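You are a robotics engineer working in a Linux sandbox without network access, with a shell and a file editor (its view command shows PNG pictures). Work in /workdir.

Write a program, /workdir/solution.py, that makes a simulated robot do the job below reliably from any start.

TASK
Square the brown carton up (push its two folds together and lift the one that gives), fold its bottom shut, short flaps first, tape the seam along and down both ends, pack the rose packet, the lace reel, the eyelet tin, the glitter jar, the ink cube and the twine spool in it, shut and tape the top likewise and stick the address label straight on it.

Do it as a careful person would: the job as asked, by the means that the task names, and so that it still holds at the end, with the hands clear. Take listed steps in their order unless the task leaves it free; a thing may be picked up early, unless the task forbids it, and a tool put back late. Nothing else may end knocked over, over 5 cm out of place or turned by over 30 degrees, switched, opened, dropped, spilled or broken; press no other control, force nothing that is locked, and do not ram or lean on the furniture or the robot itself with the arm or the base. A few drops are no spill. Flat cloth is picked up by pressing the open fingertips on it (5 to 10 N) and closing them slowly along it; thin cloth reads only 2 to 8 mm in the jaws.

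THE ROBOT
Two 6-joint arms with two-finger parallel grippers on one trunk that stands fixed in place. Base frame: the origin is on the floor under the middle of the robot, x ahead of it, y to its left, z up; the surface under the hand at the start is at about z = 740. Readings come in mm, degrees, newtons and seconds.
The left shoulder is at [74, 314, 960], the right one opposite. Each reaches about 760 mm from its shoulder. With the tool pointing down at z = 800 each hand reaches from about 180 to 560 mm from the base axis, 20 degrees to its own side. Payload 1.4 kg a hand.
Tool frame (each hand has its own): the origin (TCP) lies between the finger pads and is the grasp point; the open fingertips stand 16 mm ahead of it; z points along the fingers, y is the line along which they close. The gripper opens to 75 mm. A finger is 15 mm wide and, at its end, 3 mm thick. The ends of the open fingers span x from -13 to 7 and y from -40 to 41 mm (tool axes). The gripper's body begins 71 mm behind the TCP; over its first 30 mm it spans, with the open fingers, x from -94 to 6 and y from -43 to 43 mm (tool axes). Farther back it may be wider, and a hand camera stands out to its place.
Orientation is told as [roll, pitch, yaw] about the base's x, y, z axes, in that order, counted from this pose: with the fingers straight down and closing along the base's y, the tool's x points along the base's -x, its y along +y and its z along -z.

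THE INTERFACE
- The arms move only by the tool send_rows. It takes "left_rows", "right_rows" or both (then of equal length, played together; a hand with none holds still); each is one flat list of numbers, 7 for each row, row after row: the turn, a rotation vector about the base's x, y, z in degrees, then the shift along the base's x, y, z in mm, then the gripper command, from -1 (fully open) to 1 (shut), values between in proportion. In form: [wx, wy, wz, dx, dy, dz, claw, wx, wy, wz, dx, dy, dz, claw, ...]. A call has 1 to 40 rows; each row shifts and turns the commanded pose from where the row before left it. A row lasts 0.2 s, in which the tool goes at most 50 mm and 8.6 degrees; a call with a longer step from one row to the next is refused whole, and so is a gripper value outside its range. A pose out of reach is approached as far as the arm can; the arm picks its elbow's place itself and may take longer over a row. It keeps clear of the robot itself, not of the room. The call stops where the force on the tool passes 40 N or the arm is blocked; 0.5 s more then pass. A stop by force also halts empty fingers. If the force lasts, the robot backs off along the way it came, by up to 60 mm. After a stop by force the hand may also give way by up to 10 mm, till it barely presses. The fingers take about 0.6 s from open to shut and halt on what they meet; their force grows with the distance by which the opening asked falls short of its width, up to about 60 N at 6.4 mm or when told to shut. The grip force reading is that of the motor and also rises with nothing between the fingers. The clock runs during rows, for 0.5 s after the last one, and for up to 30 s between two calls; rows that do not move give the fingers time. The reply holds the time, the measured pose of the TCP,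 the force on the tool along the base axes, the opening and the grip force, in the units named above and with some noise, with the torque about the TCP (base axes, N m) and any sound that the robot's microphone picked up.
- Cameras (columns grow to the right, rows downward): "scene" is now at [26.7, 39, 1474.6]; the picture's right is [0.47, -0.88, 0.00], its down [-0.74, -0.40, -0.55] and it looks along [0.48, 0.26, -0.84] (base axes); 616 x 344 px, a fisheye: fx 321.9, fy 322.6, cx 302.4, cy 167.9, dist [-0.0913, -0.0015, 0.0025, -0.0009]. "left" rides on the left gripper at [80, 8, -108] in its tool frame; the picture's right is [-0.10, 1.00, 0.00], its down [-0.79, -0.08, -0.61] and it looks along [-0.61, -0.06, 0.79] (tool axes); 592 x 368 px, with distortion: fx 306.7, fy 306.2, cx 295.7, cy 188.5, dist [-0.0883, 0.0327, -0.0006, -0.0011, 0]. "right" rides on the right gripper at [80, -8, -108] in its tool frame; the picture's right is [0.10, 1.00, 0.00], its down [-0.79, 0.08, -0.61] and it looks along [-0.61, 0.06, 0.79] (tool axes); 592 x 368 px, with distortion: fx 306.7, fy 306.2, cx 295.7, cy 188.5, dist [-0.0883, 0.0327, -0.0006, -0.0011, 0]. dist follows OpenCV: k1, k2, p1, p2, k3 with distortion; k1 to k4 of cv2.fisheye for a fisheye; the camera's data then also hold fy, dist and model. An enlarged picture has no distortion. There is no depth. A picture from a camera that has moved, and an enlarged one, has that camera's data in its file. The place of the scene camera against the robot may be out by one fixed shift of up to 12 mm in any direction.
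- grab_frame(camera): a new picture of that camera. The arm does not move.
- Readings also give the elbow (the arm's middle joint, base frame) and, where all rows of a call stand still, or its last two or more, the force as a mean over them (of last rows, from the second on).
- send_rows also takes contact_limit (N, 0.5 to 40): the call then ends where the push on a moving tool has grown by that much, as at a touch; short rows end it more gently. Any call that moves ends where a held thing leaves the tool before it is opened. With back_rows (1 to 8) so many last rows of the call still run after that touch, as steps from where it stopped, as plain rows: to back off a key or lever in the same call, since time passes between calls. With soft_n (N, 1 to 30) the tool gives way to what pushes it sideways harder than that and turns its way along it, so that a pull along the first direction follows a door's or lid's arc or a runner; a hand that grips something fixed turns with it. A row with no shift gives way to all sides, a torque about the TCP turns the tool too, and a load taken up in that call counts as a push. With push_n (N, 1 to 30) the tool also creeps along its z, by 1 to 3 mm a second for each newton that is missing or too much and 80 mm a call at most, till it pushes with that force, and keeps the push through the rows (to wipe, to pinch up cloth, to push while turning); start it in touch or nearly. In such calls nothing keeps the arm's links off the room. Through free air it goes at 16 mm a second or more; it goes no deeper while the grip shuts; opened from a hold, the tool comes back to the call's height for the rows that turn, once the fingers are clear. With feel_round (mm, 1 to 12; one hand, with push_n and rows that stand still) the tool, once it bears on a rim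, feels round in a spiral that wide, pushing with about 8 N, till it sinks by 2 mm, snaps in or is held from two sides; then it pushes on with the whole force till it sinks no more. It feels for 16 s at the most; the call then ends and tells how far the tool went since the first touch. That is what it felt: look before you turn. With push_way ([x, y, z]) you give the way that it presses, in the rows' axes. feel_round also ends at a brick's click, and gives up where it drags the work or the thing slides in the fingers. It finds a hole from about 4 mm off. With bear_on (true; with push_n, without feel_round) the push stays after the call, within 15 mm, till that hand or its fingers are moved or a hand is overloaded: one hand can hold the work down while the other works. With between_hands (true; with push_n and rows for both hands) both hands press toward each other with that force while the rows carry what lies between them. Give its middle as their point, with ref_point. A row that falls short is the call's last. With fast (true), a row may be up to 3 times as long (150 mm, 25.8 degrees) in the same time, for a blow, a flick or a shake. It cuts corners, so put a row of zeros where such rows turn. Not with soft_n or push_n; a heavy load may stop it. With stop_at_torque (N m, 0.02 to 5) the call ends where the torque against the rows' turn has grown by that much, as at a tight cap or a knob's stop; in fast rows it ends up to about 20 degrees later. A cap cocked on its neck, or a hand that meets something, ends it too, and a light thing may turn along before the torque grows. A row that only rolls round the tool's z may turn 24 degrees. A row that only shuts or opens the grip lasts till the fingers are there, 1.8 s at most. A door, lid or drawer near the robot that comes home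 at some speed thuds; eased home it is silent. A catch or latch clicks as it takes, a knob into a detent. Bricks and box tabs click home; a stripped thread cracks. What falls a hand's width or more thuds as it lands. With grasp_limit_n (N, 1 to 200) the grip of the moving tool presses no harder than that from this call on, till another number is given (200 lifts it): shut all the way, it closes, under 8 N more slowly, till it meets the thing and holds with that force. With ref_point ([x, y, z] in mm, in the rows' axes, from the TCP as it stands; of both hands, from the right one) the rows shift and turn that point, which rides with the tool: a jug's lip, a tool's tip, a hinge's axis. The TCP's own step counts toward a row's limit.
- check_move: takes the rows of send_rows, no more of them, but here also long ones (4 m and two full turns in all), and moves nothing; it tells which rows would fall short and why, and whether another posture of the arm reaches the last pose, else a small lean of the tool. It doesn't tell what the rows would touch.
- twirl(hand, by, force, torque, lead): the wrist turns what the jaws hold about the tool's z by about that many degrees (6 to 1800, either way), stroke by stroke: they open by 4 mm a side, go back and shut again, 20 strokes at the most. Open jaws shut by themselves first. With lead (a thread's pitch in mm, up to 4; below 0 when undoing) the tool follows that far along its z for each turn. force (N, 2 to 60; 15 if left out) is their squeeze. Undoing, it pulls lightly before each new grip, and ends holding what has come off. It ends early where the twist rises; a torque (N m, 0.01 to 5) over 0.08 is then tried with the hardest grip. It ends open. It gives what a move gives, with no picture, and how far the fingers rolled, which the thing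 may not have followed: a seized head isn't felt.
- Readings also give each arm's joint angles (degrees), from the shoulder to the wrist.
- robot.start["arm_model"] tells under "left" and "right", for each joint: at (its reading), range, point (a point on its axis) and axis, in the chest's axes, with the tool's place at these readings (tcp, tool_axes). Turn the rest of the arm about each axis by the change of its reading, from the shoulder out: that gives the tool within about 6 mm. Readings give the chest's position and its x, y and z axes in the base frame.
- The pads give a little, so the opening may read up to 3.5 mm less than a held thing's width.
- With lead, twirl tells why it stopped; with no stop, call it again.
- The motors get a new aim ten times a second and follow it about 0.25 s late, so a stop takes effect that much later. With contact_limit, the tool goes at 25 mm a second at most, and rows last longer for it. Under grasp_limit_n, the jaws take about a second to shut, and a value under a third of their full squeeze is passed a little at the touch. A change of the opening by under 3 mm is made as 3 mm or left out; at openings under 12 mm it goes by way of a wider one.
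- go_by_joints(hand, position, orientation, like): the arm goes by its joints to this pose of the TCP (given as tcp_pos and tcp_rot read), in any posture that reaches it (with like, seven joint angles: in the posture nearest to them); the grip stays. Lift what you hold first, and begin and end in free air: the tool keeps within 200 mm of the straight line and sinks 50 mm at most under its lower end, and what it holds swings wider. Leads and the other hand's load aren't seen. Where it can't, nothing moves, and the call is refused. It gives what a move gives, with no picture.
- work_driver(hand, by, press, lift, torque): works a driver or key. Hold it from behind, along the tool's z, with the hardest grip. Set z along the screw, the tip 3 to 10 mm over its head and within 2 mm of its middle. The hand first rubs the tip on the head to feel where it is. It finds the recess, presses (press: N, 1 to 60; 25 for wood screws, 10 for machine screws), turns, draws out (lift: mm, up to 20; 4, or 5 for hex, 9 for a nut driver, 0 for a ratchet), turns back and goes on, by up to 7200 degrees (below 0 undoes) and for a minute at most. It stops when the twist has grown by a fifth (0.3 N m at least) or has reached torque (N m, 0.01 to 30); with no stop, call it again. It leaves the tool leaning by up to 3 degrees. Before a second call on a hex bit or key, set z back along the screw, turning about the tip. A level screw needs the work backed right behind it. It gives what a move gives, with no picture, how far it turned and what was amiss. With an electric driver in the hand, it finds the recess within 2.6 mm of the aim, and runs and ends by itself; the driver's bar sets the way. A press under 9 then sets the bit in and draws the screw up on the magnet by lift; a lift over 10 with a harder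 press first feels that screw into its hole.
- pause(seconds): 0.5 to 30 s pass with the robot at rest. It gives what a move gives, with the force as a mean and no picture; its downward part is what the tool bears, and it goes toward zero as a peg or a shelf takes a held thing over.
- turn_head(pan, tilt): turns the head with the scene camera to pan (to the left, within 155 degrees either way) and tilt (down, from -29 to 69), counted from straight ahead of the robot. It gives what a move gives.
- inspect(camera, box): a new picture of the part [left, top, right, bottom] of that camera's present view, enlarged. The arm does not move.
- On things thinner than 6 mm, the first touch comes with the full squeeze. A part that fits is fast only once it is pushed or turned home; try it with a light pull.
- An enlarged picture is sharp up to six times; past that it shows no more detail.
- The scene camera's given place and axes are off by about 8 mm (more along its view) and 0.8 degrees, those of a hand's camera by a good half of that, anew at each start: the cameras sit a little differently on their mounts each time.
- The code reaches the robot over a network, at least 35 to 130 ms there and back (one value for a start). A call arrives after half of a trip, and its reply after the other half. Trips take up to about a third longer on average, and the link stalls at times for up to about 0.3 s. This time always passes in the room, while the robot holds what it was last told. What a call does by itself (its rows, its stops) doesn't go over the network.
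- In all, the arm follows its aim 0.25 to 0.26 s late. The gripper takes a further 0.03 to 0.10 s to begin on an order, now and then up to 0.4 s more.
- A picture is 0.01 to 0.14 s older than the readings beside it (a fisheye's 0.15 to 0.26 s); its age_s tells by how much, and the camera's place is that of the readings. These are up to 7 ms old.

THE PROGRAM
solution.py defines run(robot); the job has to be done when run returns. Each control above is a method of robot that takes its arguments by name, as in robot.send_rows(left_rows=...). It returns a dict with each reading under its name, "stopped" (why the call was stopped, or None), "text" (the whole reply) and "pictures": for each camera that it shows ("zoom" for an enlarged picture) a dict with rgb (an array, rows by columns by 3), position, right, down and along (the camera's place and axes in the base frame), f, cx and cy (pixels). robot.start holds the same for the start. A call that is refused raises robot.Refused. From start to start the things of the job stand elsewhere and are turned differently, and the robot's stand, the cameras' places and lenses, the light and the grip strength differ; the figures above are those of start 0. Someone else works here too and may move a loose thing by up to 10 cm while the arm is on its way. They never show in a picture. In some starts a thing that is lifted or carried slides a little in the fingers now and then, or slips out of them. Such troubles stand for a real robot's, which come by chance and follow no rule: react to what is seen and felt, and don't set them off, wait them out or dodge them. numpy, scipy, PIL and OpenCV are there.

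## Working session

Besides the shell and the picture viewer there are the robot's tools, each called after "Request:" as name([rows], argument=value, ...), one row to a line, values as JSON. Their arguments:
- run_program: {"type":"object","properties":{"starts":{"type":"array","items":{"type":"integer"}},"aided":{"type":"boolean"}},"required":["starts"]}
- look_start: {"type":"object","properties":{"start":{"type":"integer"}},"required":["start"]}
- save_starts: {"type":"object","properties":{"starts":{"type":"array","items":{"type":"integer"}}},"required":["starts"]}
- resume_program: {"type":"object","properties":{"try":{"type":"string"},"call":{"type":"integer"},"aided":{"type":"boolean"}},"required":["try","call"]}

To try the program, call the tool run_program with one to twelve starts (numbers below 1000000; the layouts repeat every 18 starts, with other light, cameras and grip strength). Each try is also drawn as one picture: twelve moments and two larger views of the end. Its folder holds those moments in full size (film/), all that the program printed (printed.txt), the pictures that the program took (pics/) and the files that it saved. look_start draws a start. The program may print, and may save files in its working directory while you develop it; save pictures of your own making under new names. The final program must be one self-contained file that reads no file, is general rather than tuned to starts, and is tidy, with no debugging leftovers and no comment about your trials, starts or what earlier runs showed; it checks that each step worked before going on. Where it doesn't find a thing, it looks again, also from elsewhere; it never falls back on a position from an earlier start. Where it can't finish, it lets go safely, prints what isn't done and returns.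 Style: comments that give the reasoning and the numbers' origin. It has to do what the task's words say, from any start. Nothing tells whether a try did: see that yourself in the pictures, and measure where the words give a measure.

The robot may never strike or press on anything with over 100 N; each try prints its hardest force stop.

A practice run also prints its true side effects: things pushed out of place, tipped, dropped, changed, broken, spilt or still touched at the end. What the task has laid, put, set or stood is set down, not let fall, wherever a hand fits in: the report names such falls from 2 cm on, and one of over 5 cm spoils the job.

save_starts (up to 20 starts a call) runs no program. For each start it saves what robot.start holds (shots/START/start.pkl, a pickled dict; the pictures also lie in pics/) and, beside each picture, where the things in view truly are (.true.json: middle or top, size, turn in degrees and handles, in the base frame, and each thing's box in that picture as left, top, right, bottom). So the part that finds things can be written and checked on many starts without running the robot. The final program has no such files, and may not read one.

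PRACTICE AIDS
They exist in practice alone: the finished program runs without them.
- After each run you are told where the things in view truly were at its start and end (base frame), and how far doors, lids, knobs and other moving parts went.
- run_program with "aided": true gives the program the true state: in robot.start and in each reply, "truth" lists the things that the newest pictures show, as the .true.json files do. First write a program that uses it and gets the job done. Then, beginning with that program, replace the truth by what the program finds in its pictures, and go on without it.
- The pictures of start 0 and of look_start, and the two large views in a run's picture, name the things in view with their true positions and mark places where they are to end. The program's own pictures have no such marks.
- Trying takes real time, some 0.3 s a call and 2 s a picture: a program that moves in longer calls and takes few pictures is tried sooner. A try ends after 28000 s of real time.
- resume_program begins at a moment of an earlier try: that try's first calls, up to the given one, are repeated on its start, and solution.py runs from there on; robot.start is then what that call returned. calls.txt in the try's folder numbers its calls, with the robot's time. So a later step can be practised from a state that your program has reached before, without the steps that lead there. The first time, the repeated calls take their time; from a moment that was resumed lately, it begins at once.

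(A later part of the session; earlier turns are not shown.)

```bash
cd /workdir; cat src/01_head.py src/02_arm.py src/03_rig.py
```

```text
"""Erects a flat carton, tapes its bottom, packs six things, tapes its top and labels it.

Units are mm, degrees and newtons, in the robot's base frame.  The program has four layers:
the arms (kinematics and an error model), the rig (moves, with collision checks), the eyes
(models fitted to pictures, which also calibrate arms and cameras) and the job's steps.
"""
import contextlib
import copy
import functools
import itertools

import cv2
import numpy as np
from scipy.ndimage import gaussian_filter1d
from scipy.spatial.transform import Rotation

EX, EY, EZ = np.eye(3)
ZERO = np.zeros(3)
TABLE = 740.0


class Trouble(Exception):
    """A step did not work out; the message says what was seen or felt."""


# ------------------------------------------------------------------------------- geometry

def vec(*values):
    return np.array(values, float)


def norm(v):
    return np.linalg.norm(v, axis=-1)


def unit(v):
    return v / norm(v)[..., None]


def spin(turn_vector):
    """Rotation matrix (or matrices) for a rotation vector in degrees."""
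    return Rotation.from_rotvec(np.radians(turn_vector)).as_matrix()


def turn(axis, degrees):
    return spin(np.multiply.outer(degrees, axis))


def turn_between(start, end):
    """Rotation vector, in degrees, that takes one set of axes to another."""
    return np.degrees(Rotation.from_matrix(end @ start.T).as_rotvec())


def sin(degrees):
    return np.sin(np.radians(degrees))


def cos(degrees):
    return np.cos(np.radians(degrees))


def heading(yaw):
    return vec(cos(yaw), sin(yaw), 0)


def yaw_of(v):
    return float(np.degrees(np.arctan2(v[1], v[0])))


def wrap(degrees, period=360):
    return (degrees + period / 2) % period - period / 2


def at_height(point, z):
    return vec(point[0], point[1], z)


def grid(*ticks):
    return np.stack(np.meshgrid(*ticks, indexing="ij"), -1).astype(float)


def tool_axes(along, camera_side):
    """Tool axes with the fingers along one direction and the camera toward another."""
    z = unit(along)
    x = unit(camera_side - (camera_side @ z) * z)
    return np.c_[x, np.cross(z, x), z]


def leaning(toward, lean, camera_side=None):
    """Fingers that point down and, by `lean`, toward a level direction; camera underneath."""
    along = toward * sin(lean) - EZ * cos(lean)
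    return tool_axes(along, -toward if camera_side is None else camera_side)


class Place:
    """A frame on the table: u along a thing, v to the left of that, z the height as it is."""

    def __init__(self, centre, yaw):
        self.centre, self.yaw = at_height(centre, 0), float(yaw)
        self.u, self.v = heading(yaw), heading(yaw + 90)
        self.axes = np.c_[self.u, self.v, EZ]

    def __call__(self, u, v, z):
        return self.centre + self.axes @ vec(u, v, z)

    def moved(self, values):
        """Shifted by x and y, and turned."""
        return Place(self.centre + at_height(values, 0), self.yaw + values[2])

    def off(self, other):
        """Distance and turn to another place."""
        return norm(other.centre - self.centre), abs(wrap(other.yaw - self.yaw))


class Block:
    """A box in space: something to keep clear of, or a plate of the carton."""

    def __init__(self, centre, axes, half):
        self.centre, self.axes, self.half = centre, axes, np.asarray(half, float)

    def distance(self, points):
        beyond = np.abs((points - self.centre) @ self.axes) - self.half
        return norm(np.maximum(beyond, 0)) + np.minimum(beyond.max(-1), 0)

    def entry(self, origin, rays):
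        """How far along each ray from `origin` the box begins; infinite for a miss."""
        start = (origin - self.centre) @ self.axes
        slope = 1 / (rays @ self.axes + 1e-12)
        a, b = (-self.half - start) * slope, (self.half - start) * slope
        near, far = np.minimum(a, b).max(-1), np.maximum(a, b).min(-1)
        return np.where((near <= far) & (near > 0), near, np.inf)


# ----------------------------------------------------------------------------------- arms

# The left arm as robot.start["arm_model"] gives it, at the joint angles REFERENCE: a point
# on each joint's axis, then the middle between the fingertips.  The right arm mirrors it.
REFERENCE = vec(0, 0, 90, 0, 90, 0)
JOINT_POINTS = vec((60, 300, 919), (80, 300, 960), (80, 300, 1224), (325, 300, 1284),
                   (399, 300, 1284), (434, 300, 1284), (581.3, 300, 1240))
TOOL_AT_REFERENCE = vec((0, 0, 1), (0, 1, 0), (-1, 0, 0))
LOWEST, HIGHEST = vec(-148, -88, 2, -88, 2, -118), vec(173, 118, 175, 88, 178, 118)
TIP_AHEAD = 16.0                      # of the TCP; all aims here are for the fingertips
FULL_OPEN = 75.0
PARKED = vec(-65, 0, 85, 80, 90, 0)   # swung outward, off the scene camera's view of the work

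# Degrees per N m.  GIVE is how far a joint's reading yields to a load (measured by pressing
# on the table); SAG is the bending beyond the reading, a first guess for the calibration.
GIVE = vec(0.1, 0.1, 0.15, 2.6, 3.8, 5.0)
SAG = vec(0.04, 0.04, 0.05, 0.3, 0.5, 0.4)
PLAY = vec(0, 0, 0, 0.17, 0.17, 0)    # degrees that the wrist's gears shift when a load turns over
LINK_MASSES = (1.47, 0.98, 0.47, 0.4, 0.8)     # kg, upper arm to gripper


class Aim:
    """Where a hand is to rest, and the force and torque that it exerts there."""

    def __init__(self, tip, axes, force=ZERO, torque=ZERO):
        self.tip, self.axes, self.force, self.torque = tip, axes, force, torque

    def pushing(self, force, point=None):
        """The same aim with one more force, exerted at `point` or else at the tips."""
        lever = ZERO if point is None else (point - self.tip) / 1000
        return Aim(self.tip, self.axes, self.force + force, self.torque + np.cross(lever, force))

    def shifted(self, shift):
        return Aim(self.tip + shift, self.axes, self.force, self.torque)

    def back(self, distance):
        return Aim(self.tip - distance * self.axes[:, 2], self.axes)

    def slack(self):
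        return Aim(self.tip, self.axes)

    def toward(self, other, share):
        def mix(a, b):
            return a + share * (b - a)
        axes = spin(share * turn_between(self.axes, other.axes)) @ self.axes
        return Aim(mix(self.tip, other.tip), axes, mix(self.force, other.force),
                   mix(self.torque, other.torque))


def finger_offset(axes, which):
    """From the middle between the open fingertips to the tip on the tool's +y or -y side."""
    return axes @ vec(-3, 39 * which, 0)


def finger_aim(point, axes, which):
    return Aim(point - finger_offset(axes, which), axes)


class Arm:
    """One arm.  True joint angles are the readings plus offsets plus bending under load."""

    def __init__(self, name, side):
        self.name, self.side = name, side
        self.points = JOINT_POINTS * vec(1, side, 1)
        self.pivots = vec((0, 0, -side), EY, EY, EY, (0, 0, side), (-side, 0, 0))
        self.offsets, self.sag = np.zeros(6), SAG.copy()
        self.trunk = np.eye(3), ZERO  # turn and shift from the robot's own frame to the true one
        self.reading = None           # joint angles as last read
        self.told = None              # TCP and axes as last commanded
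        self.in_step = True           # with the robot, which a stop leaves with a command of its own
        self.aim = None
        self.trim = np.zeros(6)       # added to commands against joint friction
        self.jaws = FULL_OPEN         # opening asked for
        self.width = FULL_OPEN        # opening as read
        self.release()

    def take(self, balls, put_back=None):
        """Notes what the hand carries, as balls (tool x, y, z and radius), and how to be rid of it."""
        self.cargo, self.put_back = balls, put_back

    def release(self):
        self.take(np.zeros((0, 4)))

    def chain(self, joints, as_read=False):
        """Fingertip, tool axes, joint points and joint axes, for one posture or many."""
        joints = np.asarray(joints) - REFERENCE
        turned, shift = (np.eye(3), ZERO) if as_read else self.trunk
        axes = np.broadcast_to(turned, joints.shape[:-1] + (3, 3))
        point = np.broadcast_to(turned @ self.points[0] + shift, joints.shape[:-1] + (3,))
        points, pivots = [], []
        for i in range(6):
            points.append(point)
            pivots.append(axes @ self.pivots[i])
            axes = axes @ turn(self.pivots[i], joints[..., i])
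            point = point + axes @ (self.points[i + 1] - self.points[i])
        return point, axes @ TOOL_AT_REFERENCE, np.stack(points, -2), np.stack(pivots, -2)

    def solve(self, tip, axes, as_read=False):
        """Joint angles for a pose, and the degrees left to the nearest limit of reach."""
        if not as_read:
            tip, axes = (tip - self.trunk[1]) @ self.trunk[0], self.trunk[0].T @ axes
        wrist = tip - axes @ vec(44, 0, 182.3) - at_height(self.points[0], 960)
        swing = yaw_of(wrist)
        along = turn(EZ, -swing) @ axes[:, 2]
        sideways = np.degrees(np.arcsin(np.clip(along[1], -1, 1)))
        dip = (np.degrees(np.arctan2(-along[2], along[0])) + 90) % 360 - 90
        out, up = np.hypot(*wrist[:2]) - 20 - 74 * cos(dip), wrist[2] + 74 * sin(dip)
        upper, fore = 264.0, np.hypot(245, 60)
        bend = np.arccos(np.clip((out**2 + up**2 - upper**2 - fore**2) / (2 * upper * fore), -1, 1))
        shoulder = np.degrees(np.arctan2(out, up)
                              - np.arctan2(fore * np.sin(bend), upper + fore * np.cos(bend)))
        elbow = np.degrees(bend + np.arctan2(60, 245))
        rest = (turn(EZ, swing) @ turn(EY, dip) @ turn(EZ, sideways)).T @ axes @ TOOL_AT_REFERENCE.T
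        roll = np.degrees(np.arctan2(rest[2, 1], rest[1, 1]))
        joints = vec(-self.side * swing, shoulder, elbow, dip - shoulder - elbow + 90,
                     90 + self.side * sideways, -self.side * roll)
        stretch_left = (upper + fore - np.hypot(out, up)) / 2
        return joints, min((joints - LOWEST).min(), (HIGHEST - joints).min(), stretch_left)

    def torques(self, joints, aim=None):
        """Joint torques (N m) from the arm's own weight, and from what the hand exerts."""
        tip, axes, points, pivots = self.chain(joints)
        middles = [(points[i] + points[i + 1]) / 2 for i in (1, 2, 3)]
        middles += [0.3 * points[4] + 0.7 * points[5], tip - axes @ vec(35, 0, 116)]
        weight = np.zeros((6, 3))
        for i, (mass, middle) in enumerate(zip(LINK_MASSES, middles)):
            weight[:i + 2] += np.cross(middle - points[:i + 2], -9.81 * mass * EZ) / 1000
        exerted = ZERO if aim is None else np.cross(tip - points, aim.force) / 1000 + aim.torque
        return (pivots * weight).sum(1), (pivots * exerted).sum(1)

    def error(self, load):
        """True joint angles less their readings, under these torques."""
        return self.offsets + self.sag * load + PLAY * np.tanh(load / 0.1)

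    def command(self, joints, aim):
        """What to ask of the soft joints so that they truly rest at `joints` under a load."""
        weight, exerted = self.torques(joints, aim)
        return joints - self.error(weight - exerted) + GIVE * exerted + self.trim

    @property
    def load(self):
        return np.subtract(*self.torques(self.reading, self.aim))

    @property
    def joints(self):
        return self.reading + self.error(self.load)

    @property
    def pose(self):
        return Aim(*self.chain(self.joints)[:2])

    @property
    def lag(self):
        """How far the fingertips stand from their aim."""
        return self.pose.tip - self.aim.tip

    def compliance(self):
        """Millimetres that the fingertips yield to a newton, as a matrix."""
        tip, _, points, pivots = self.chain(self.joints)
        levers = np.cross(pivots, tip - points)
        return levers.T @ (levers * np.radians(GIVE)[:, None]) / 1000

    def balls(self, joints, width=None):
        """Centres and radii of balls that cover the arm from the elbow on, with its cargo."""
        tip, axes, points, pivots = self.chain(joints)
        half = (self.width if width is None else width) / 2
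        hand = [(80, 8 * self.side, -124, 22), (35, 0, -124, 16), (-44, 0, -122, 38)]
        for s in (-1, 1):
            hand += [(-5, s * (half + 2), -8, 10), (-14, s * (half + 7), -35, 20),
                     (-18, s * (half + 8), -65, 23), (-62, s * (half + 8), -68, 23),
                     (-18, s * 22, -88, 25), (-70, s * 22, -88, 25)]
        hand = np.r_[vec(*hand), self.cargo]
        elbow, wrist = points[..., 2:3, :], points[..., 3:4, :]
        forearm = elbow + vec(0, 0.35, 0.7)[:, None] * (wrist - elbow)
        motor = points[..., 4:5, :] + 72 * self.side * pivots[..., 4:5, :]     # the fifth joint's juts out
        in_hand = tip[..., None, :] + hand[:, :3] @ np.swapaxes(axes, -1, -2)
        return (np.concatenate([forearm, points[..., 3:, :], motor, in_hand], -2),
                np.r_[52, 48, 46, 42, 32, 38, 38, hand[:, 3]])

    def body_gap(self, joints):
        """Room to the robot's own base plate, mast and shoulders, as check_move reckons it."""
        tip, axes, points, _ = self.chain(joints, as_read=True)
        hand = vec((-44, 0, -126), (80, 8 * self.side, -124), (-90, 0, -76), (0, 0, 0),
                   (-44, 43, -86), (-44, -43, -86))
        centres = np.concatenate([points[..., 2:4, :].mean(-2, keepdims=True), points[..., 3:, :],
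                                  tip[..., None, :] + hand @ np.swapaxes(axes, -1, -2)], -2)
        x, y, z = np.moveaxis(centres, -1, 0)
        plate = (np.hypot(np.maximum(x - 174, 0), np.maximum(z - 853, 0))
                 + np.minimum(np.maximum(x - 174, z - 853), 0))
        mast = np.hypot(x + 35, y) - 32
        shoulder = np.hypot(np.hypot(x - 60, np.abs(y) - 300), np.maximum(z - 980, 0)) - np.where(y * self.side > 0, 66, 110)
        radii = vec(49, 33, 19, 37, 35, 16, 13, 18, 28, 28)
        return (np.minimum(np.minimum(plate, mast), shoulder) - radii).min(-1)

    def room(self, *aims):
        """The least that any of the aims leaves to a joint's limit (degrees) or the body (mm)."""
        least = np.inf
        for aim in aims:
            joints, margin = self.solve(aim.tip, aim.axes)
            if margin > 0:
                asked = self.command(joints, aim) - self.trim
                margin = min(margin, (asked - LOWEST).min(), (HIGHEST - asked).min(),
                             self.body_gap(asked) - 5)
            least = min(least, margin)
        return least


# ---------------------------------------------------------------------------------- moves

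ROW_SHIFT, ROW_TURN = 45.0, 8.0       # just inside what one row of send_rows may do
CLUTTER = TABLE + 80                  # nothing that lies on the table is taller than this


def read_pose(reply, arm):
    turned = Rotation.from_euler("xyz", reply[arm.name + "_tcp_rot"], degrees=True)
    return vec(*reply[arm.name + "_tcp_pos"]), turned.as_matrix() * vec(-1, 1, -1)


class Rig:
    """Moves the two arms to aims in the true frame, and keeps track of what they were told."""

    def __init__(self, robot):
        self.robot = robot
        self.left, self.right = self.arms = Arm("left", 1), Arm("right", -1)
        self.obstacles = {}           # name: list of Blocks that travel keeps clear of
        self.terrain = None
        self.sounds = []
        self.read(robot.start)
        for arm in self.arms:
            self.forget_aim(arm)

    def read(self, reply):
        """Takes in a reply.  Joint angles come from the TCP's pose, which is read more finely."""
        for arm in self.arms:
            point, axes = read_pose(reply, arm)
            arm.reading = arm.solve(point + TIP_AHEAD * axes[:, 2], axes, as_read=True)[0]
            arm.width = reply[arm.name + "_gripper_width"]
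        self.sounds += [line for line in reply.get("text", "").splitlines() if "heard" in line]
        self.reply = reply
        return reply

    def forget_aim(self, arm, told=None):
        """After a stop the robot goes on from where the hand is, and so must we."""
        arm.told = told or read_pose(self.reply, arm)
        arm.aim, arm.trim = None, np.zeros(6)
        arm.aim = arm.pose

    def heard(self, word):
        return sum(line.count(word) for line in self.sounds)

    def send(self, commands, **options):
        """Plays joint commands, one a row, for one arm or both; False if the robot stopped."""
        poses = {}
        for arm, joints in commands.items():
            tips, axes = arm.chain(np.array(joints), as_read=True)[:2]
            poses[arm] = [arm.told] + list(zip(tips - TIP_AHEAD * axes[..., 2], axes))
        rows = {arm: [] for arm in commands}
        for i in range(len(joints)):
            steps = {arm: np.r_[turn_between(p[i][1], p[i + 1][1]), p[i + 1][0] - p[i][0]]
                     for arm, p in poses.items()}
            parts = 1 + int(max(max(norm(s[:3]) / ROW_TURN, norm(s[3:]) / ROW_SHIFT)
                                for s in steps.values()))
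            for arm, step in steps.items():
                rows[arm] += [np.r_[step / parts, 1 - 2 * arm.jaws / FULL_OPEN]] * parts
        for first in range(0, len(rows[arm]), 40):
            lists = {arm.name + "_rows": np.round(r[first:first + 40], 4).ravel().tolist()
                     for arm, r in rows.items()}
            reply = self.read(self.robot.send_rows(**lists, **options))
            if reply["stopped"] or "out of reach" in reply["text"]:
                for arm in self.arms:                           # a stop resets the idle arm's command too
                    arm.in_step = False
                    if reply["stopped"] or arm in commands:
                        self.forget_aim(arm)
                return False
        for arm in commands:
            arm.told = poses[arm][-1]
        return True

    def restate(self, arm, joints):
        """Rows are relative; this tells the robot outright where a hand in free air is to be."""
        tip, axes = arm.chain(joints, as_read=True)[:2]
        point, turned = tip - TIP_AHEAD * axes[:, 2], Rotation.from_matrix(axes * vec(-1, 1, -1))
        with contextlib.suppress(self.robot.Refused):
            self.read(self.robot.go_by_joints(hand=arm.name, position=point.tolist(), like=np.insert(joints, 2, 0).tolist(),
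                                              orientation=turned.as_euler("xyz", degrees=True).tolist()))
            arm.told, arm.in_step = (point, axes), True

    def follow(self, paths, step=10, rest=0, may_stop=False, **options):
        """Takes hands in straight lines through lists of aims, in time with each other."""
        commands = {arm: [] for arm in paths}
        for i in range(max(map(len, paths.values()))):
            legs = {arm: (([arm.aim] + path)[min(i, len(path))], path[min(i, len(path) - 1)])
                    for arm, path in paths.items()}
            count = 1 + int(max(max(norm(b.tip - a.tip), 3 * norm(turn_between(a.axes, b.axes)),
                                    2 * norm(b.force - a.force)) for a, b in legs.values()) / step)
            for arm, (start, end) in legs.items():
                for k in range(1, count + 1):
                    aim = start.toward(end, k / count)
                    joints, margin = arm.solve(aim.tip, aim.axes)
                    if margin < -1:
                        raise Trouble(f"the {arm.name} hand cannot reach {aim.tip.round()}")
                    commands[arm].append(np.clip(arm.command(joints, aim), LOWEST + 0.5, HIGHEST - 0.5))
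        for arm, path in paths.items():
            arm.aim = path[-1]
            commands[arm] += commands[arm][-1:] * rest
        arrived = self.send(commands, **options)
        if not arrived and not may_stop:
            raise Trouble(f"a move was cut short ({self.reply['stopped'] or 'out of reach'})")
        return arrived

    def move(self, arm, *aims, **options):
        return self.follow({arm: list(aims)}, **options)

    def shift(self, arm, shift, **options):
        return self.move(arm, arm.aim.shifted(shift), **options)

    def settle(self, *arms, within=0.7):
        """Joint friction leaves a free hand a few mm off its aim: nudge the joints until not."""
        for _ in range(4):
            off = [arm for arm in arms if norm(arm.lag) > within]
            if not off:
                return
            for arm in off:
                missing = arm.solve(arm.aim.tip, arm.aim.axes)[0] - arm.joints
                arm.trim = np.clip(arm.trim + 0.8 * missing, -3, 3)
            self.follow({arm: [arm.aim] for arm in off})

    def bear(self, arm, aim, force):
        """Presses on a surface that should lie at an aim; tells how far off it was met.

        The wrist is soft in one way only, so a hand that is told to go into a surface presses
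        far harder than meant.  Hence it touches lightly first and takes that place for its aim.
        """
        self.move(arm, aim.shifted(2 * unit(force)).pushing(3 * unit(force)), step=3, rest=1)
        self.move(arm, Aim(arm.pose.tip, aim.axes).pushing(force), step=6, rest=1)
        return arm.aim.tip - aim.tip

    def lift_off(self, arm, shift):
        """Takes the force off a hand where it stands, so that it drags nothing along, and leaves."""
        here = Aim(arm.pose.tip, arm.aim.axes)
        self.move(arm, here, here.shifted(6 * unit(shift)), step=4)
        self.move(arm, here.shifted(shift), step=25)

    def back_off(self, arm):
        """Leaves whatever a hand is touching: back along its fingers and up, as far as it reaches."""
        if min((arm.reading - LOWEST).min(), (HIGHEST - arm.reading).min()) < 1:      # no row leads off a joint's stop
            self.restate(arm, np.clip(arm.reading, LOWEST + 4, HIGHEST - 4))
            self.forget_aim(arm, arm.told)
        here = arm.pose
        if np.abs(arm.joints - PARKED).max() > 5:
            way = [here.back(back).shifted(up * EZ) for back, up in ((0, 0), (25, 5), (50, 15), (75, 40), (75, 80))]
            way = list(itertools.takewhile(lambda aim: arm.room(aim) > 0, way))
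            if way:
                self.move(arm, *way, may_stop=True)

    def push_home(self, arm, most, within=2):
        """A hand that slides a load stays behind its aim: adds level force, up to `most`, till it is there."""
        for _ in range(5):
            if norm(arm.lag[:2]) < within or norm(arm.aim.force[:2]) > most:
                return
            missing = at_height(np.linalg.solve(arm.compliance()[:2, :2], -arm.lag[:2]), 0)
            self.move(arm, arm.aim.pushing(missing * min(1, 3 / norm(missing))), rest=1)

    def grip(self, arm, opening, force=200):
        """Sets the jaws and waits for them; returns the opening as read."""
        arm.jaws = opening
        self.move(arm, arm.aim, rest=5, grasp_limit_n=force)
        return arm.width

    def wait(self, seconds):
        self.read(self.robot.pause(seconds=seconds))

    def gaps(self, arm, joints, width=None, floor=CLUTTER, ignore=()):
        """Room between an arm, in one posture or many, and each thing that it must not touch."""
        centres, radii = arm.balls(joints, width)
        other = self.right if arm is self.left else self.left
        others, other_radii = other.balls(other.joints)
        rooms = [(norm(centres[..., None, :] - others) - other_radii).min(-1), centres[..., 2] - floor]
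        if self.terrain:
            rooms.append(self.terrain.distance(centres))
        rooms += [np.min([block.distance(centres) for block in blocks], 0)
                  for name, blocks in self.obstacles.items() if blocks and name not in ignore]
        return np.stack([(room - radii).min(-1) for room in rooms] + [arm.body_gap(joints)], -1)

    def gap(self, *args, **options):
        return self.gaps(*args, **options).min(-1)

    def route(self, arm, start, end, width):
        """A free path in joint space: trees grow from both ends till they meet, then corners are cut."""
        def apart(a, b):
            return norm((a - b) * (1, 1, 1, 0.5, 0.5, 0.3))

        def passable(a, b):
            # An end of the path may lie close to the work; the margin grows away from it.
            postures = np.linspace(a, b, 3 + int(apart(a, b) / 2.5))
            allowed = [rooms + apart(postures, e)[:, None] / 3 - 1 for e, rooms in ends]
            return (self.gaps(arm, postures, width) > np.minimum(np.minimum(*allowed), 12)).all()

        def nearest(paths, posture):
            return paths[np.argmin(apart(np.array([path[-1] for path in paths]), posture))]

        ends = [(e, self.gaps(arm, e, width)) for e in (start, end)]
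        if passable(start, end):
            return [start, end]
        random, trees = np.random.default_rng(0), ([[start]], [[end]])
        for i in range(3000):
            own, other = trees[i % 2], trees[1 - i % 2]
            target = start + random.random() * (end - start) + random.normal(size=6) * random.uniform(3, 45)
            target = np.clip(target, LOWEST + 6, HIGHEST - 6)
            path = nearest(own, target)
            way = path[-1] + (target - path[-1]) * min(1, random.uniform(5, 30) / apart(target, path[-1]))
            if passable(path[-1], way):
                own.append(path + [way])
                if passable(way, nearest(other, way)[-1]):
                    corners = (own[-1] + nearest(other, way)[::-1])[::-1 if i % 2 else 1]
                    break
        else:
            raise Trouble(f"the {arm.name} arm finds no free way")
        for _ in range(40):
            i = random.integers(1, max(len(corners) - 1, 2))
            if len(corners) > 2 and passable(corners[i - 1], corners[i + 1]):
                del corners[i]
            elif len(corners) > 2:
                way = corners[i] + random.uniform(0.1, 0.5) * (corners[i + random.choice((-1, 1))] - corners[i])
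                if passable(corners[i - 1], way) and passable(way, corners[i + 1]):
                    corners[i] = way
        return corners

    def travel(self, arm, aim, opening=None):
        """Swings an arm through free air to an aim, setting the jaws on the way."""
        end, margin = arm.solve(aim.tip, aim.axes)
        if margin < 0:
            raise Trouble(f"the {arm.name} hand cannot reach {aim.tip.round()}")
        start, before = arm.joints, arm.aim
        corners = self.route(arm, start, end, max(arm.width, opening or 0))
        postures = []
        for a, b in zip(corners, corners[1:]):
            tips, axes = arm.chain(np.linspace(a, b, 9))[:2]
            swing = max(norm(turn_between(axes[i], axes[i + 1])) for i in range(8))
            count = 1 + int(8 * max(norm(np.diff(tips, axis=0)).max() / 38, swing / 7))
            postures += list(np.linspace(a, b, count + 1)[1:])
        arm.jaws = arm.jaws if opening is None else opening
        arm.aim, arm.trim = aim, np.zeros(6)
        commands = [np.clip(arm.command(joints, before.toward(aim, (i + 1) / len(postures))),
                            LOWEST + 0.5, HIGHEST - 0.5) for i, joints in enumerate(postures)]
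        if not self.send({arm: commands + commands[-1:] * 2}):
            raise Trouble(f"the {arm.name} arm was stopped on its way")
        if not arm.in_step:
            self.restate(arm, commands[-1])

    def park(self, *arms):
        for arm in arms or self.arms:
            if norm(arm.aim.force) > 2 and not len(arm.cargo):      # it is pressing on something
                self.back_off(arm)
            if np.abs(arm.joints - PARKED).max() > 5:
                self.travel(arm, Aim(*arm.chain(PARKED)[:2]))
```

```bash
cd /workdir; cat src/10_flat.py
```

```text
# ---------------------------------------------------------------- making room, squaring up

WORK_X = 395.0                        # nearer, the base plate is in the tape gun's way


class Squaring(Handling):
    """Brings the flat carton to where both hands work well, and squares it up there."""

    def choose_places(self):
        """As near and as far right as may be, for the things to be packed lie on the left."""
        for y in range(-30, 101, 10):
            # The left hand needs 25 mm of table in front of the carton, and room from the base
            # plate; the balls that stand for the hand reach some 20 mm too far that way.
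            for x in np.arange(max(390, self.rig.terrain.near_edge + 162), 480, 3):
                place = Place(vec(x, y, 0), -90)
                if self.left.room(self.pin(place, -14, TABLE).pushing(-5 * EZ)) > -12:
                    break
            fold = np.array([self.fold(place, angle) + v * place.v for angle in (0, 15, 30) for v in range(-140, 141, 20)])
            aims = [self.under_fold(place, 0, -25, 36), self.under_fold(place, 16, 20, 52)]
            if (min(block.distance(fold).min() for block in self.gun.blocks() + self.label.blocks()) > 15
                    and self.rig.terrain.distance(fold).min() > 5
                    and self.fits(self.right, aims, FULL_OPEN, ["carton"] + [item.name for item in self.items]) > 4):
                break
        self.flat_place = place
        self.work = vec(WORK_X, np.clip(y - 40, -45, 20), 0)

    def flat_footprint(self, place):
        return Block(place(WIDTH / 2, 0, TABLE), place.axes, ((LENGTH + WIDTH) / 2 + 12, FLAP + 62, 50))

    def keep_out(self):
        """Where the flat carton will slide, the left hand will stop it, and the carton will stand."""
        start, end = self.carton.place, self.flat_place
        way = [Place(start.centre + share * (end.centre - start.centre), start.yaw + share * (end.yaw - start.yaw))
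               for share in np.linspace(0, 1, 5)]
        return [*map(self.flat_footprint, way), Block(end(-150, 30, TABLE), end.axes, (65, 65, 50)),
                Block(at_height(self.work, TABLE) - 400 * EY, np.eye(3), (400, 565, 50))]

    def in_the_way(self, blocks):
        return sorted((item for item in self.items
                       if min(block.distance(item.outline(item.place)).min() for block in blocks) < -4),
                      key=lambda item: item.place.centre[1])

    def make_room(self):
        """Moves the things that are in the way; the far ones may have to wait for the carton's move."""
        self.choose_places()
        for _ in range(2):
            for item in self.in_the_way(self.keep_out()):
                self.move_aside(item, self.keep_out())
        left_over = self.in_the_way(self.keep_out()[1:5])
        if left_over:
            raise Trouble(f"the {left_over[0].name} cannot be got out of the carton's way")
        self.slide_flat_carton()
        for item in self.in_the_way(self.keep_out()):
            if not self.move_aside(item, self.keep_out()):
                raise Trouble(f"the {item.name} cannot be got out of the way")

    def see_flat_carton(self):
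        """Locates the flat carton with the scene camera."""
        eyes = self.eyes
        self.rig.park()
        place = eyes.find_flat_carton()
        view = eyes.take(around=[place(u, v, TABLE) for u in (-150, 320) for v in (-165, 165)])
        values = np.zeros(3)
        for reach in (25, 10, 4):
            edges = eyes.flat_edges(view, place.moved(values), reach)
            if len(edges[0]) < 40:
                raise Trouble("the flat carton's edges do not show")
            values = fit(lambda v: outline_misses(view, place.moved(v), edges), values, vec(30, 30, 6), reach / 3)
        self.note_carton(self.carton.but(place=place.moved(values)))
        return self.carton.place

    def slide_flat_carton(self):
        arm, goal = self.right, self.flat_place
        spots = [(WIDTH / 2 + 25, v, TABLE + 13) for v in (-70, 0)]
        for _ in range(6):
            place = self.see_flat_carton()
            beyond, aside, _ = place.centre - goal.centre
            if -5 < beyond < 14 and abs(aside) < 10 and place.off(goal)[1] < 4:
                return
            hold = self.plan_drag(arm, place, goal, spots)
            if hold is None:
                break
            self.rig.travel(arm, self.pressing(place, *hold).back(70), FULL_OPEN)
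            self.drag(arm, place, goal, hold, 8)
        raise Trouble("the flat carton could not be slid into place")

    def fold(self, place, angle):
        """The middle of the right fold, with the tube opened by an angle."""
        return place(LENGTH / 2 + (WIDTH + 2) * cos(angle), 0, TABLE + BOARD + WIDTH * sin(angle))

    def at_other_fold(self, aim, place, angle, force):
        """An aim that pushes the right fold at the left one; any higher would only tip the tube."""
        fold = self.fold(place, angle)
        return aim.pushing(force * unit(place(-LENGTH / 2, 0, TABLE) - fold), fold - 15 * place.v)

    def under_fold(self, place, angle, depth, lean, force=0):
        """The right hand's lower finger, reaching `depth` past the right fold as that rises by `angle`."""
        axes = leaning(-place.u, lean, -place.v)
        point = self.fold(place, angle) - 15 * place.v + axes @ vec(0, -3, depth)
        point[2] = max(point[2], TABLE + 3)
        return self.at_other_fold(finger_aim(point, axes, -1), place, angle, force)

    def back_lean(self, angle):
        """The fold sticks to a finger's back as long as that faces the left fold to within 15 degrees."""
        return np.interp(angle, (8, 22, 48, 76, 101, 135), (24, 18, 9, 0, -9, -22))

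    def behind_fold(self, place, angle, force=0, depth=19):
        """The shut right hand with the right fold on a finger's back, `depth` from the tip.

        The back slopes by 20 degrees, up to a ledge 77 mm from the tip.
        """
        stretch = norm((self.flat_place.centre - self.right.points[0])[:2])        # far off, the wrist needs a slant
        axes = turn(place.u, np.interp(stretch, (490, 540), (0, 6))) @ leaning(-place.u, self.back_lean(angle), -place.v)
        tip = self.fold(place, angle) - 25 * place.v + axes @ vec(0, -min(2 + 0.37 * depth, 25), depth)
        return self.at_other_fold(Aim(tip, axes), place, angle, force)

    def at_left_fold(self, place, u, lean, z=TABLE + 6):
        return Aim(place(u, -10, z), leaning(place.u, lean, -place.v))

    def pin(self, place, depth, z):
        """The left hand's lower finger, `depth` in from the near edge of the left short flap."""
        return finger_aim(place(35, depth - SHORT_WALL / 2 - FLAP, z + 1), leaning(place.v, 36, -place.u), -1)

    def pin_lower_layer(self):
        """Sets a left fingertip on the lower long flap, which sticks out 3.5 mm from the short one above."""
        rig, arm, place = self.rig, self.left, self.carton.place
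        rig.travel(arm, self.pin(place, -14, TABLE + 75), FULL_OPEN)
        rig.move(arm, self.pin(place, -14, TABLE + 5), step=15)
        table = TABLE + rig.bear(arm, self.pin(place, -14, TABLE), -5 * EZ)[2]
        for further in (0, 4, 8):
            # The tip goes into the gap between the layers, till it nudges the carton, and then down.
            rig.move(arm, arm.aim.slack(), self.pin(place, further - 9, table + 5.5), step=3)
            rig.settle(arm)
            rig.move(arm, self.pin(place, further + 5, table + 5.5), self.pin(place, further + 7, table + BOARD), step=2)
            if rig.bear(arm, arm.aim.shifted(1.5 * place.v), -14 * EZ)[2] > -1.7:
                return
        rig.lift_off(arm, 70 * EZ)
        raise Trouble("the finger does not get on the carton's lower layer")

    def prime(self):
        """Pushing the folds together only jams a tube that lies dead flat, so the right fold is
        first lifted a little while the lower layer is pinned.  The creases keep a third of that."""
        rig, left, right = self.rig, self.left, self.right
        place = self.carton.place
        beside = self.under_fold(place, 0, 0, 36).shifted(10 * place.u)
        rig.travel(right, beside.shifted(70 * EZ), FULL_OPEN)
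        rig.move(right, beside.shifted(3 * EZ), step=15)
        beside = beside.shifted(rig.bear(right, beside.shifted(-2 * EZ), -4 * EZ)[2] * EZ)
        rig.move(right, beside.shifted(2 * EZ), step=3)
        self.pin_lower_layer()
        self.mark("pinned")
        lifting = [self.under_fold(place, *at).pushing(2 * (EZ - place.u)) for at in ((6, 14, 36), (14, 20, 40), (16, 22, 52))]
        for low in [beside.shifted(-lower * EZ) for lower in (1, 2, 3)]:
            rig.move(right, low.shifted(-6 * place.u))
            rig.settle(right)
            rig.move(right, low.shifted(-19 * place.u), *lifting, step=4, rest=1)
            self.mark("lifted")
            if norm(right.lag[1:]) < 7:                         # about 4 under the fold, 12 butting against it
                break
            rig.move(right, *lifting[1::-1], beside.shifted(-12 * place.u), beside.shifted(2 * EZ), step=4)
        else:
            raise Trouble("the finger does not get under the carton's fold")
        rig.wait(3)
        self.mark("primed")
        rig.follow({left: [left.aim.slack().shifted(shift) for shift in (4 * EZ, 14 * EZ - 10 * place.v)],
                    right: [right.aim.slack()]}, step=3)
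        rig.shift(left, 70 * EZ - 6 * place.v, step=25)
        self.note_carton(self.carton.but(corner=15))

    def stop_left_fold(self):
        """The left hand's shut fingers stand on the table against the left fold."""
        rig, arm, place = self.rig, self.left, self.carton.place
        rig.travel(arm, self.at_left_fold(place, -138, 25, TABLE + 100), 0)
        rig.move(arm, self.at_left_fold(place, -138, 25, TABLE + 5), step=12)
        rig.settle(arm)
        astray = place.centre[1] - self.flat_place.centre[1]
        if astray > 12:                                         # a tube that sprang back is pushed home
            place = Place(place(astray, 0, 0), place.yaw)
            self.note_carton(self.carton.but(place=place))
        rig.move(arm, self.at_left_fold(place, -124, 25, TABLE + 5).pushing(place.u), step=4)
        rig.bear(arm, self.at_left_fold(place, -124, 25, TABLE + 1), -10 * EZ)
        self.mark("stop")

    def squeeze(self, aim):
        """Takes the right hand to an aim while the left one braces; tells how far short it stays."""
        stop, u = self.left.aim, self.carton.place.u
        braced = stop.slack().pushing(0.7 * norm(aim.force) * u - 10 * EZ)
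        self.rig.follow({self.right: [aim], self.left: [braced]}, step=5, rest=1)
        self.mark("push")
        return self.right.lag @ u

    def push_ajar(self):
        """The first push is the hardest, and the fold would slide up a bare finger.  So it is taken
        into the corner between finger and palm.  Still flat, the tube stops the hand 15 mm short."""
        rig, place = self.rig, self.carton.place
        scoop = [self.under_fold(place, *at) for at in ((4, 8, 36), (12, 20, 42), (22, 45, 55), (32, 60, 54))]
        rig.move(self.right, *scoop[2:], step=6)
        if all(self.squeeze(self.under_fold(place, 37, 84, 51, force)) > 3 for force in (5, 10, 16, 24)):
            raise Trouble("the carton does not open")
        # The jaws take no wider angle.  Held there for a while, the tube comes to rest at 8 degrees.
        rig.wait(8)
        self.squeeze(scoop[3])
        rig.move(self.right, *scoop[2::-1], scoop[0].shifted(25 * place.u + 5 * EZ), step=5)
        self.right.jaws = 0
        rig.move(self.right, self.behind_fold(place, 8).shifted(25 * place.u + 20 * EZ), step=6)
        self.note_carton(self.carton.but(corner=8))

    def push_square(self):
        """The shut right hand carries the right fold up its arc.  Returns the place as that hand felt it."""
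        felt, corner = self.carton.place, self.carton.corner
        self.rig.move(self.right, self.behind_fold(felt, corner).shifted(12 * felt.u), step=6)
        for _ in range(2):
            felt = Place(felt(self.squeeze(self.behind_fold(felt, corner, 5)), 0, 0), felt.yaw)
        for angle in (14, 22, 34, 48, 62, 76):
            # The hand keeps within 10 mm of its aim; one that meets nothing swings 20 mm past it.
            short = self.squeeze(self.behind_fold(felt, angle, 7)) if angle > corner else 0
            if short > 17 or (short < -15 and corner < 15):
                raise Trouble("the carton's fold does not follow the finger")
        return felt

    def over_bend(self, felt):
        """Let go at 90 degrees, the tube falls back to 30.  Bent to its limit of 135, it keeps 90."""
        rig, left, right, start = self.rig, self.left, self.right, self.carton.place
        slide = max(start.centre[1] - min(self.flat_place.centre[1] - 83, -35), 0)

        def slid(place, angle):
            return Place(place(slide * max(cos(angle) / cos(119), 0), 0, 0), place.yaw)

        def pressing(angle, force):
            place = slid(felt, 119)
            aim = self.behind_fold(place, angle, force / 5, depth=74 + 18 * sin(self.back_lean(angle)))
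            return aim.pushing(-force * EZ, self.fold(place, angle))

        # The left hand slides the lower wall along, while the right one holds the upper wall back.
        for angle, lean in ((84, 30), (92, 37), (101, 45), (110, 52), (119, 58)):
            sliding = self.at_left_fold(slid(start, angle), -124 + 12 * cos(angle), lean, TABLE + 12)
            rig.follow({right: [self.behind_fold(slid(felt, angle), angle, 5, depth=(angle - 40) / 2)],
                        left: [sliding.pushing(4 * start.u)]}, step=6)
        self.mark("bent")
        # The ledge comes down on the upper wall; from then on the table's grip holds the lower one.
        rig.move(right, self.behind_fold(slid(felt, 119), 119, 5, depth=62), pressing(123, 8), step=5)
        place = slid(start, 119)
        rig.move(left, left.aim.slack().shifted(-30 * place.u + 4 * EZ), step=6)
        rig.move(left, self.at_left_fold(place, -236, 58, TABLE + 70), self.at_left_fold(place, -336, 30, TABLE + 180), step=25)
        self.mark("alone")
        rig.move(right, pressing(129, 9), pressing(135, 10), step=5)
        rig.wait(12)
        self.mark("held")
        rig.move(right, *[pressing(angle, 0) for angle in (130, 118, 106)], pressing(100, 0).shifted(12 * EZ), step=6)
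        rig.shift(right, 35 * EZ + 25 * place.u, step=6)
        self.mark("freed")
        rig.move(right, Aim(right.aim.tip + 90 * EZ + 40 * place.u, leaning(place.v, 20)), step=25)
        self.note_carton(self.carton.but(place=place, corner=93))

    def square_up(self):
        """Opens the lying tube to a right angle, from flat or from wherever a failed go has left it."""
        if self.carton.corner < 7:
            self.slide_flat_carton()
            self.prime()
            self.stop_left_fold()
            self.push_ajar()
        else:
            self.stop_left_fold()
            place = self.carton.place
            self.rig.travel(self.right, self.behind_fold(place, self.carton.corner).shifted(25 * place.u + 40 * EZ), 0)
        self.over_bend(self.push_square())
        corner = self.see_carton(["corner"]).corner
        if not 82 < corner < 102:
            raise Trouble(f"the carton's corner rests at {corner:.0f} degrees")

    def see_carton(self, loose=(), guesses=None, park=True):
        """Locates the carton with the scene camera, near its last place and then farther off.

        `loose` names the angles that are in doubt; after a mishap it may look like any of `guesses`.
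        """
        guesses = guesses or [self.carton]
        if park:
            self.rig.park()
        corners = np.array([plate.centre + plate.axes @ (plate.half * (a, b, 0)) for guess in guesses
                            for plate in guess.plates() for a in (-1, 1) for b in (-1, 1)])
        for reach, twist in ((25, 10), (115, 30), (170, 90)):
            margin = (reach + 15 + twist / 2) * (EX + EY)
            view = self.eyes.take(around=np.r_[corners + margin, corners - margin])
            share, carton = max((self.eyes.fit_carton(view, guess, loose, reach, twist) for guess in guesses),
                                key=lambda pair: pair[0])
            if share > (0.6 if reach > 25 else 0.75):           # of its outline that shows where it should
                self.note_carton(carton)
                moved = min(guess.place.off(carton.place)[0] for guess in guesses)
                return self.see_carton(loose, park=False) if reach > 25 and moved > 10 else carton
        raise Trouble("the carton does not look as it should")

    def mark(self, word):
        pass
```

```bash
cd /workdir; dev2/lg 094_start47 200 | sed -n 1,60p; ls runs/094_start47 | head -60 | tr '\n' ' '
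```

```text
 ok calibrate 69 t125
 ok survey 77 t125
== find call 77 t125
  pick ink cube left 45 True 50.2 score 0.48 83
  put [465. 416.]
  pick rose packet left 35 False 74.9 score 0.76 97
  pick rose packet left 35 False 74.9 score 0.76 106
  pick rose packet left 40 True 52.4 score 0.67 113
  put [369. 408.]
  pick glitter jar left 0 True 44.1 score 0.78 125
  put [313. 464.]
  pick lace reel left 0 True 53.2 score 0.80 137
  put [545. 368.]
  flat [440.3  61.6] -101.5 [443.0, 57.0, 742.0]
  drag [440.3  61.6] -101.5 [414. 100.] -90.0 (((110.0, -70, 753.0), np.float64(141.78418891283712), 40), 8)
  flat [429.2  93.6] -94.2 [432.0, 89.0, 742.0]
  drag [429.2  93.6] -94.2 [414. 100.] -90.0 (((110.0, -70, 753.0), np.float64(139.78273092207934), 40), 8)
  flat [418.5  99.5] -91.1 [422.0, 95.0, 742.0]
 ok make_room 173 t345
== room call 173 t345
  flat [418.5  99.5] -91.1 [422.0, 95.0, 742.0]
  @ pinned 193 t376 [424.0, 95.0, 742.0] -92.0 0 | l [ 0.3 -2.7  1.2] F[ 2. -2. 12.] w73.3 | r [1.8 0.5 1.1] F[ 0. -0.  2.] w74.9
  @ lifted 200 t386 [422.0, 102.0, 742.0] -91.0 0 rw=8.1 lw=8.1 | l [-0.7  0.1  0.8] F[ 1.  0. 13.] w73.3 | r [ 3.7 -8.1 -7.6] F[ 1. -6.  2.] w74.9
  @ lifted 208 t400 [421.0, 104.0, 742.0] -90.0 0 rw=9.1 lw=9.1 | l [-1.1  0.9  1. ] F[ 0.  1. 14.] w73.3 | r [ 1.  -6.6 -4.4] F[-2. -4.  1.] w74.9
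  @ lifted 214 t413 [421.0, 105.0, 742.0] -90.0 0 rw=9.1 lw=9.1 | l [-1.2  1.4  0.9] F[ 0.  1. 13.] w73.3 | r [-0.1 -5.4 -4.6] F[ 0. -4.  0.] w74.9
PRINT At 418 s: the finger does not get under the carton's fold.
 line 1976, in erect  line 1883, in square_up  line 1786, in prime
  @ trouble 216 t418 [421.0, 106.0, 742.0] -90.0 0 | l [-1.2  1.4  0.9] F[ 1.  1. 14.] w73.3 | r [ 0.3  0.6 -0.2] F[-3.  2.  1.] w74.9
  flat [417.2 110.3] -88.9 [421.0, 106.0, 742.0]
  drag [417.2 110.3] -88.9 [414. 100.] -90.0 (((110.0, -70, 753.0), np.float64(138.1945036660141), 40), 8)
  flat [414.  102.6] -89.5 [418.0, 98.0, 742.0]
  @ pinned 253 t490 [420.0, 98.0, 742.0] -91.0 0 | l [ 0.3 -3.3  1.3] F[ 1.  0. 16.] w73.3 | r [ 0.4 -0.6 -0.8] F[-0.  1. -0.] w74.9
  @ lifted 256 t496 [420.0, 98.0, 742.0] -91.0 0 rw=14 lw=14 | l [ 0.2 -3.2  1.3] F[ 0.  0. 15.] w73.3 | r [ 0.3 -3.  -2.6] F[-2. -2. -1.] w74.9
  @ primed 258 t500 [420.0, 98.0, 742.0] -91.0 0 rw=14 lw=14 | l [ 0.2 -3.2  1.3] F[ 0.  1. 15.] w73.3 | r [ 0.4 -3.  -2.6] F[-2. -2. -1.] w74.9
  @ stop 270 t520 [419.0, 102.0, 749.0] -91.0 4 rw=4.8 lw=4.8 | l [ 0.5 -0.4  0.8] F[1. 0. 9.] w0.0 | r [ 1.3 -2.8 -2.6] F[-0. -1. -0.] w74.9
  @ bent 303 t572 [420.0, -27.0, 747.0] -91.0 3 rw=123.9 lw=123.9 | l [ 1.3  0.5 -2.6] F[-1.  1. -0.] w0.0 | r [-0.8  4.5 -0.6] F[4. 2. 1.] w0.0
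  @ alone 307 t579 [420.0, -31.0, 742.0] -92.0 0 rw=125.2 | l [-0.4  1.3 -0.7] F[-3. -1. -2.] w0.0 | r [-1.6 -0.9 -2.1] F[-1. -0.  1.] w0.0
  @ held 310 t593 [420.0, -21.0, 742.0] -92.0 0 rw=135 | l [ 0.1  1.7 -0.2] F[-0.  1. -1.] w0.0 | r [-2.2 -6.1  0.9] F[ 2. -2.  6.] w0.0
  @ freed 313 t600 [420.0, -20.0, 742.0] -92.0 0 rw=94.3 lw=94.3 | l [ 0.1  1.7 -0.2] F[ 1. -1. -0.] w0.0 | r [ 0.4 -0.  -0.6] F[ 1.  0. -0.] w0.0
  see 317 [418.3 -16.1] -91.0 corner 94.5 [0.9 0.9] [1.9 0.1]  score 0.97 off 19 1
  @ pinched 324 t626 [420.0, -21.0, 742.0] -92.0 0 bbf=-12.9 rw=93.8 lw=93.8 | l [ 1.6 -1.8 14.8] F[ 1. -1.  2.] w3.0
  see 330 [398.4  26.5] -89.6 corner 90.4 [1.3 0.7] [0.  3.8]  score 0.96 off 7 0
 ok erect 331 t644
== square call 331 t644
  see 332 [398.6  26.5] -89.7 corner 90.5 [1.4 0.7] [0. 4.]  score 0.95 off 0 0
 ok bring 333 t644
  see 334 [398.7  26.5] -89.7 corner 90.5 [1.4 0.7] [0.  4.1]  score 0.95 off 0 0
  @ shorts 340 t677 [311.0, 22.0, 876.0] -91.0 90 lbf=156.4 rbf=158.5 rw=90.5 lw=90.5 | l [ 0.2 -3.3  2.6] F[-0. -1.  1.] w0.0 | r [1.9 0.6 1.6] F[-0.  2.  1.] w0.0
 ok fold_shorts 342 t681
  see 345 [398.6  25.8] -89.7 corner 90.4 [92. 92.] [-1.   4.2]  score 0.97 off 1 0
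  see 357 [388.8  22.7] 0.3 corner 88.6 [93.5 92.1] [1.  1.8]  score 0.91 off 7 0
 ok bring 358 t722
  look over 361 lag [ 0.8 -0.4  1.3] w 74.9 [460.0, -354.0, 769.0] [[378.0, -402.0, 769.0]] 20.0 0
  still tape gun True score 0.69 off 1 0
  see 376 [388.4  22.3] 0.2 corner 87.5 [95.2 92.2] [1.2 1.5]  score 0.65 off 1 0
  @ longs 381 t777 [387.0, -69.0, 876.0] -1.0 90 fbf=90.4 bbf=90.4 lbf=95.2 rbf=96.4 lw=87.7 rw=87.7 | l [-1.8  4.7 -1. ] F[2. 3. 9.] w0.0 | r [ 0.1 -2.8  0.6] F[-2. -4.  8.] w0.0
  see 387 [390.   21.9] 0.1 corner 87.0 [95.9 92.2] [52.  52.2]  score 0.77 off 2 0
  @ longs 391 t802 [387.0, -68.0, 876.0] -1.0 90 bbf=90.4 lbf=95.2 rbf=96.4 fbf=51.3 lw=87.7 rw=87.7 | l [-0.6  2.6 -0.9] F[-3.  0.  6.] w0.0
  @ longs 394 t811 [387.0, -68.0, 876.0] -1.0 90 bbf=90.4 fbf=90.4 lbf=95.2 rbf=96.4 rw=87.7 lw=87.7 | l [-0.5  2.6 -0.9] F[-2. -0.  7.] w0.0 | r [ 0.1 -1.4  0.8] F[ 0. -0. 10.] w0.0
  @ astride 398 t822 [387.0, -67.0, 876.0] -1.0 90 fbf=90.4 lbf=95.2 lw=87.7 bbf=89.9 rbf=96.4 rw=87.7 | l [ 2.  -4.1  2.9] F[ 1. -3.  9.] w74.5 | r [ 0.1 -1.2  0.9] F[ 1. -0.  8.] w0.0
c317.pkl c317.png c330.pkl c330.png c332.pkl c332.png c334.pkl c334.png c345.pkl c345.png c357.pkl c357.png c376.pkl c376.png c387.pkl c387.png c473.pkl c473.png c476.pkl c476.png c495.pkl c495.png c513.pkl c513.png c516.pkl c516.png c518.pkl c518.png c530.pkl c530.png c539.pkl c539.png c558.pkl c558.png c560.pkl c560.png c581.pkl c581.png c602.pkl c602.png c604.pkl c604.png c613.pkl c613.png c627.pkl c627.png c629.pkl c629.png c638.pkl c638.png c652.pkl c652.png c654.pkl c654.png c664.pkl c664.png c679.pkl c679.png c681.pkl c681.png 
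```

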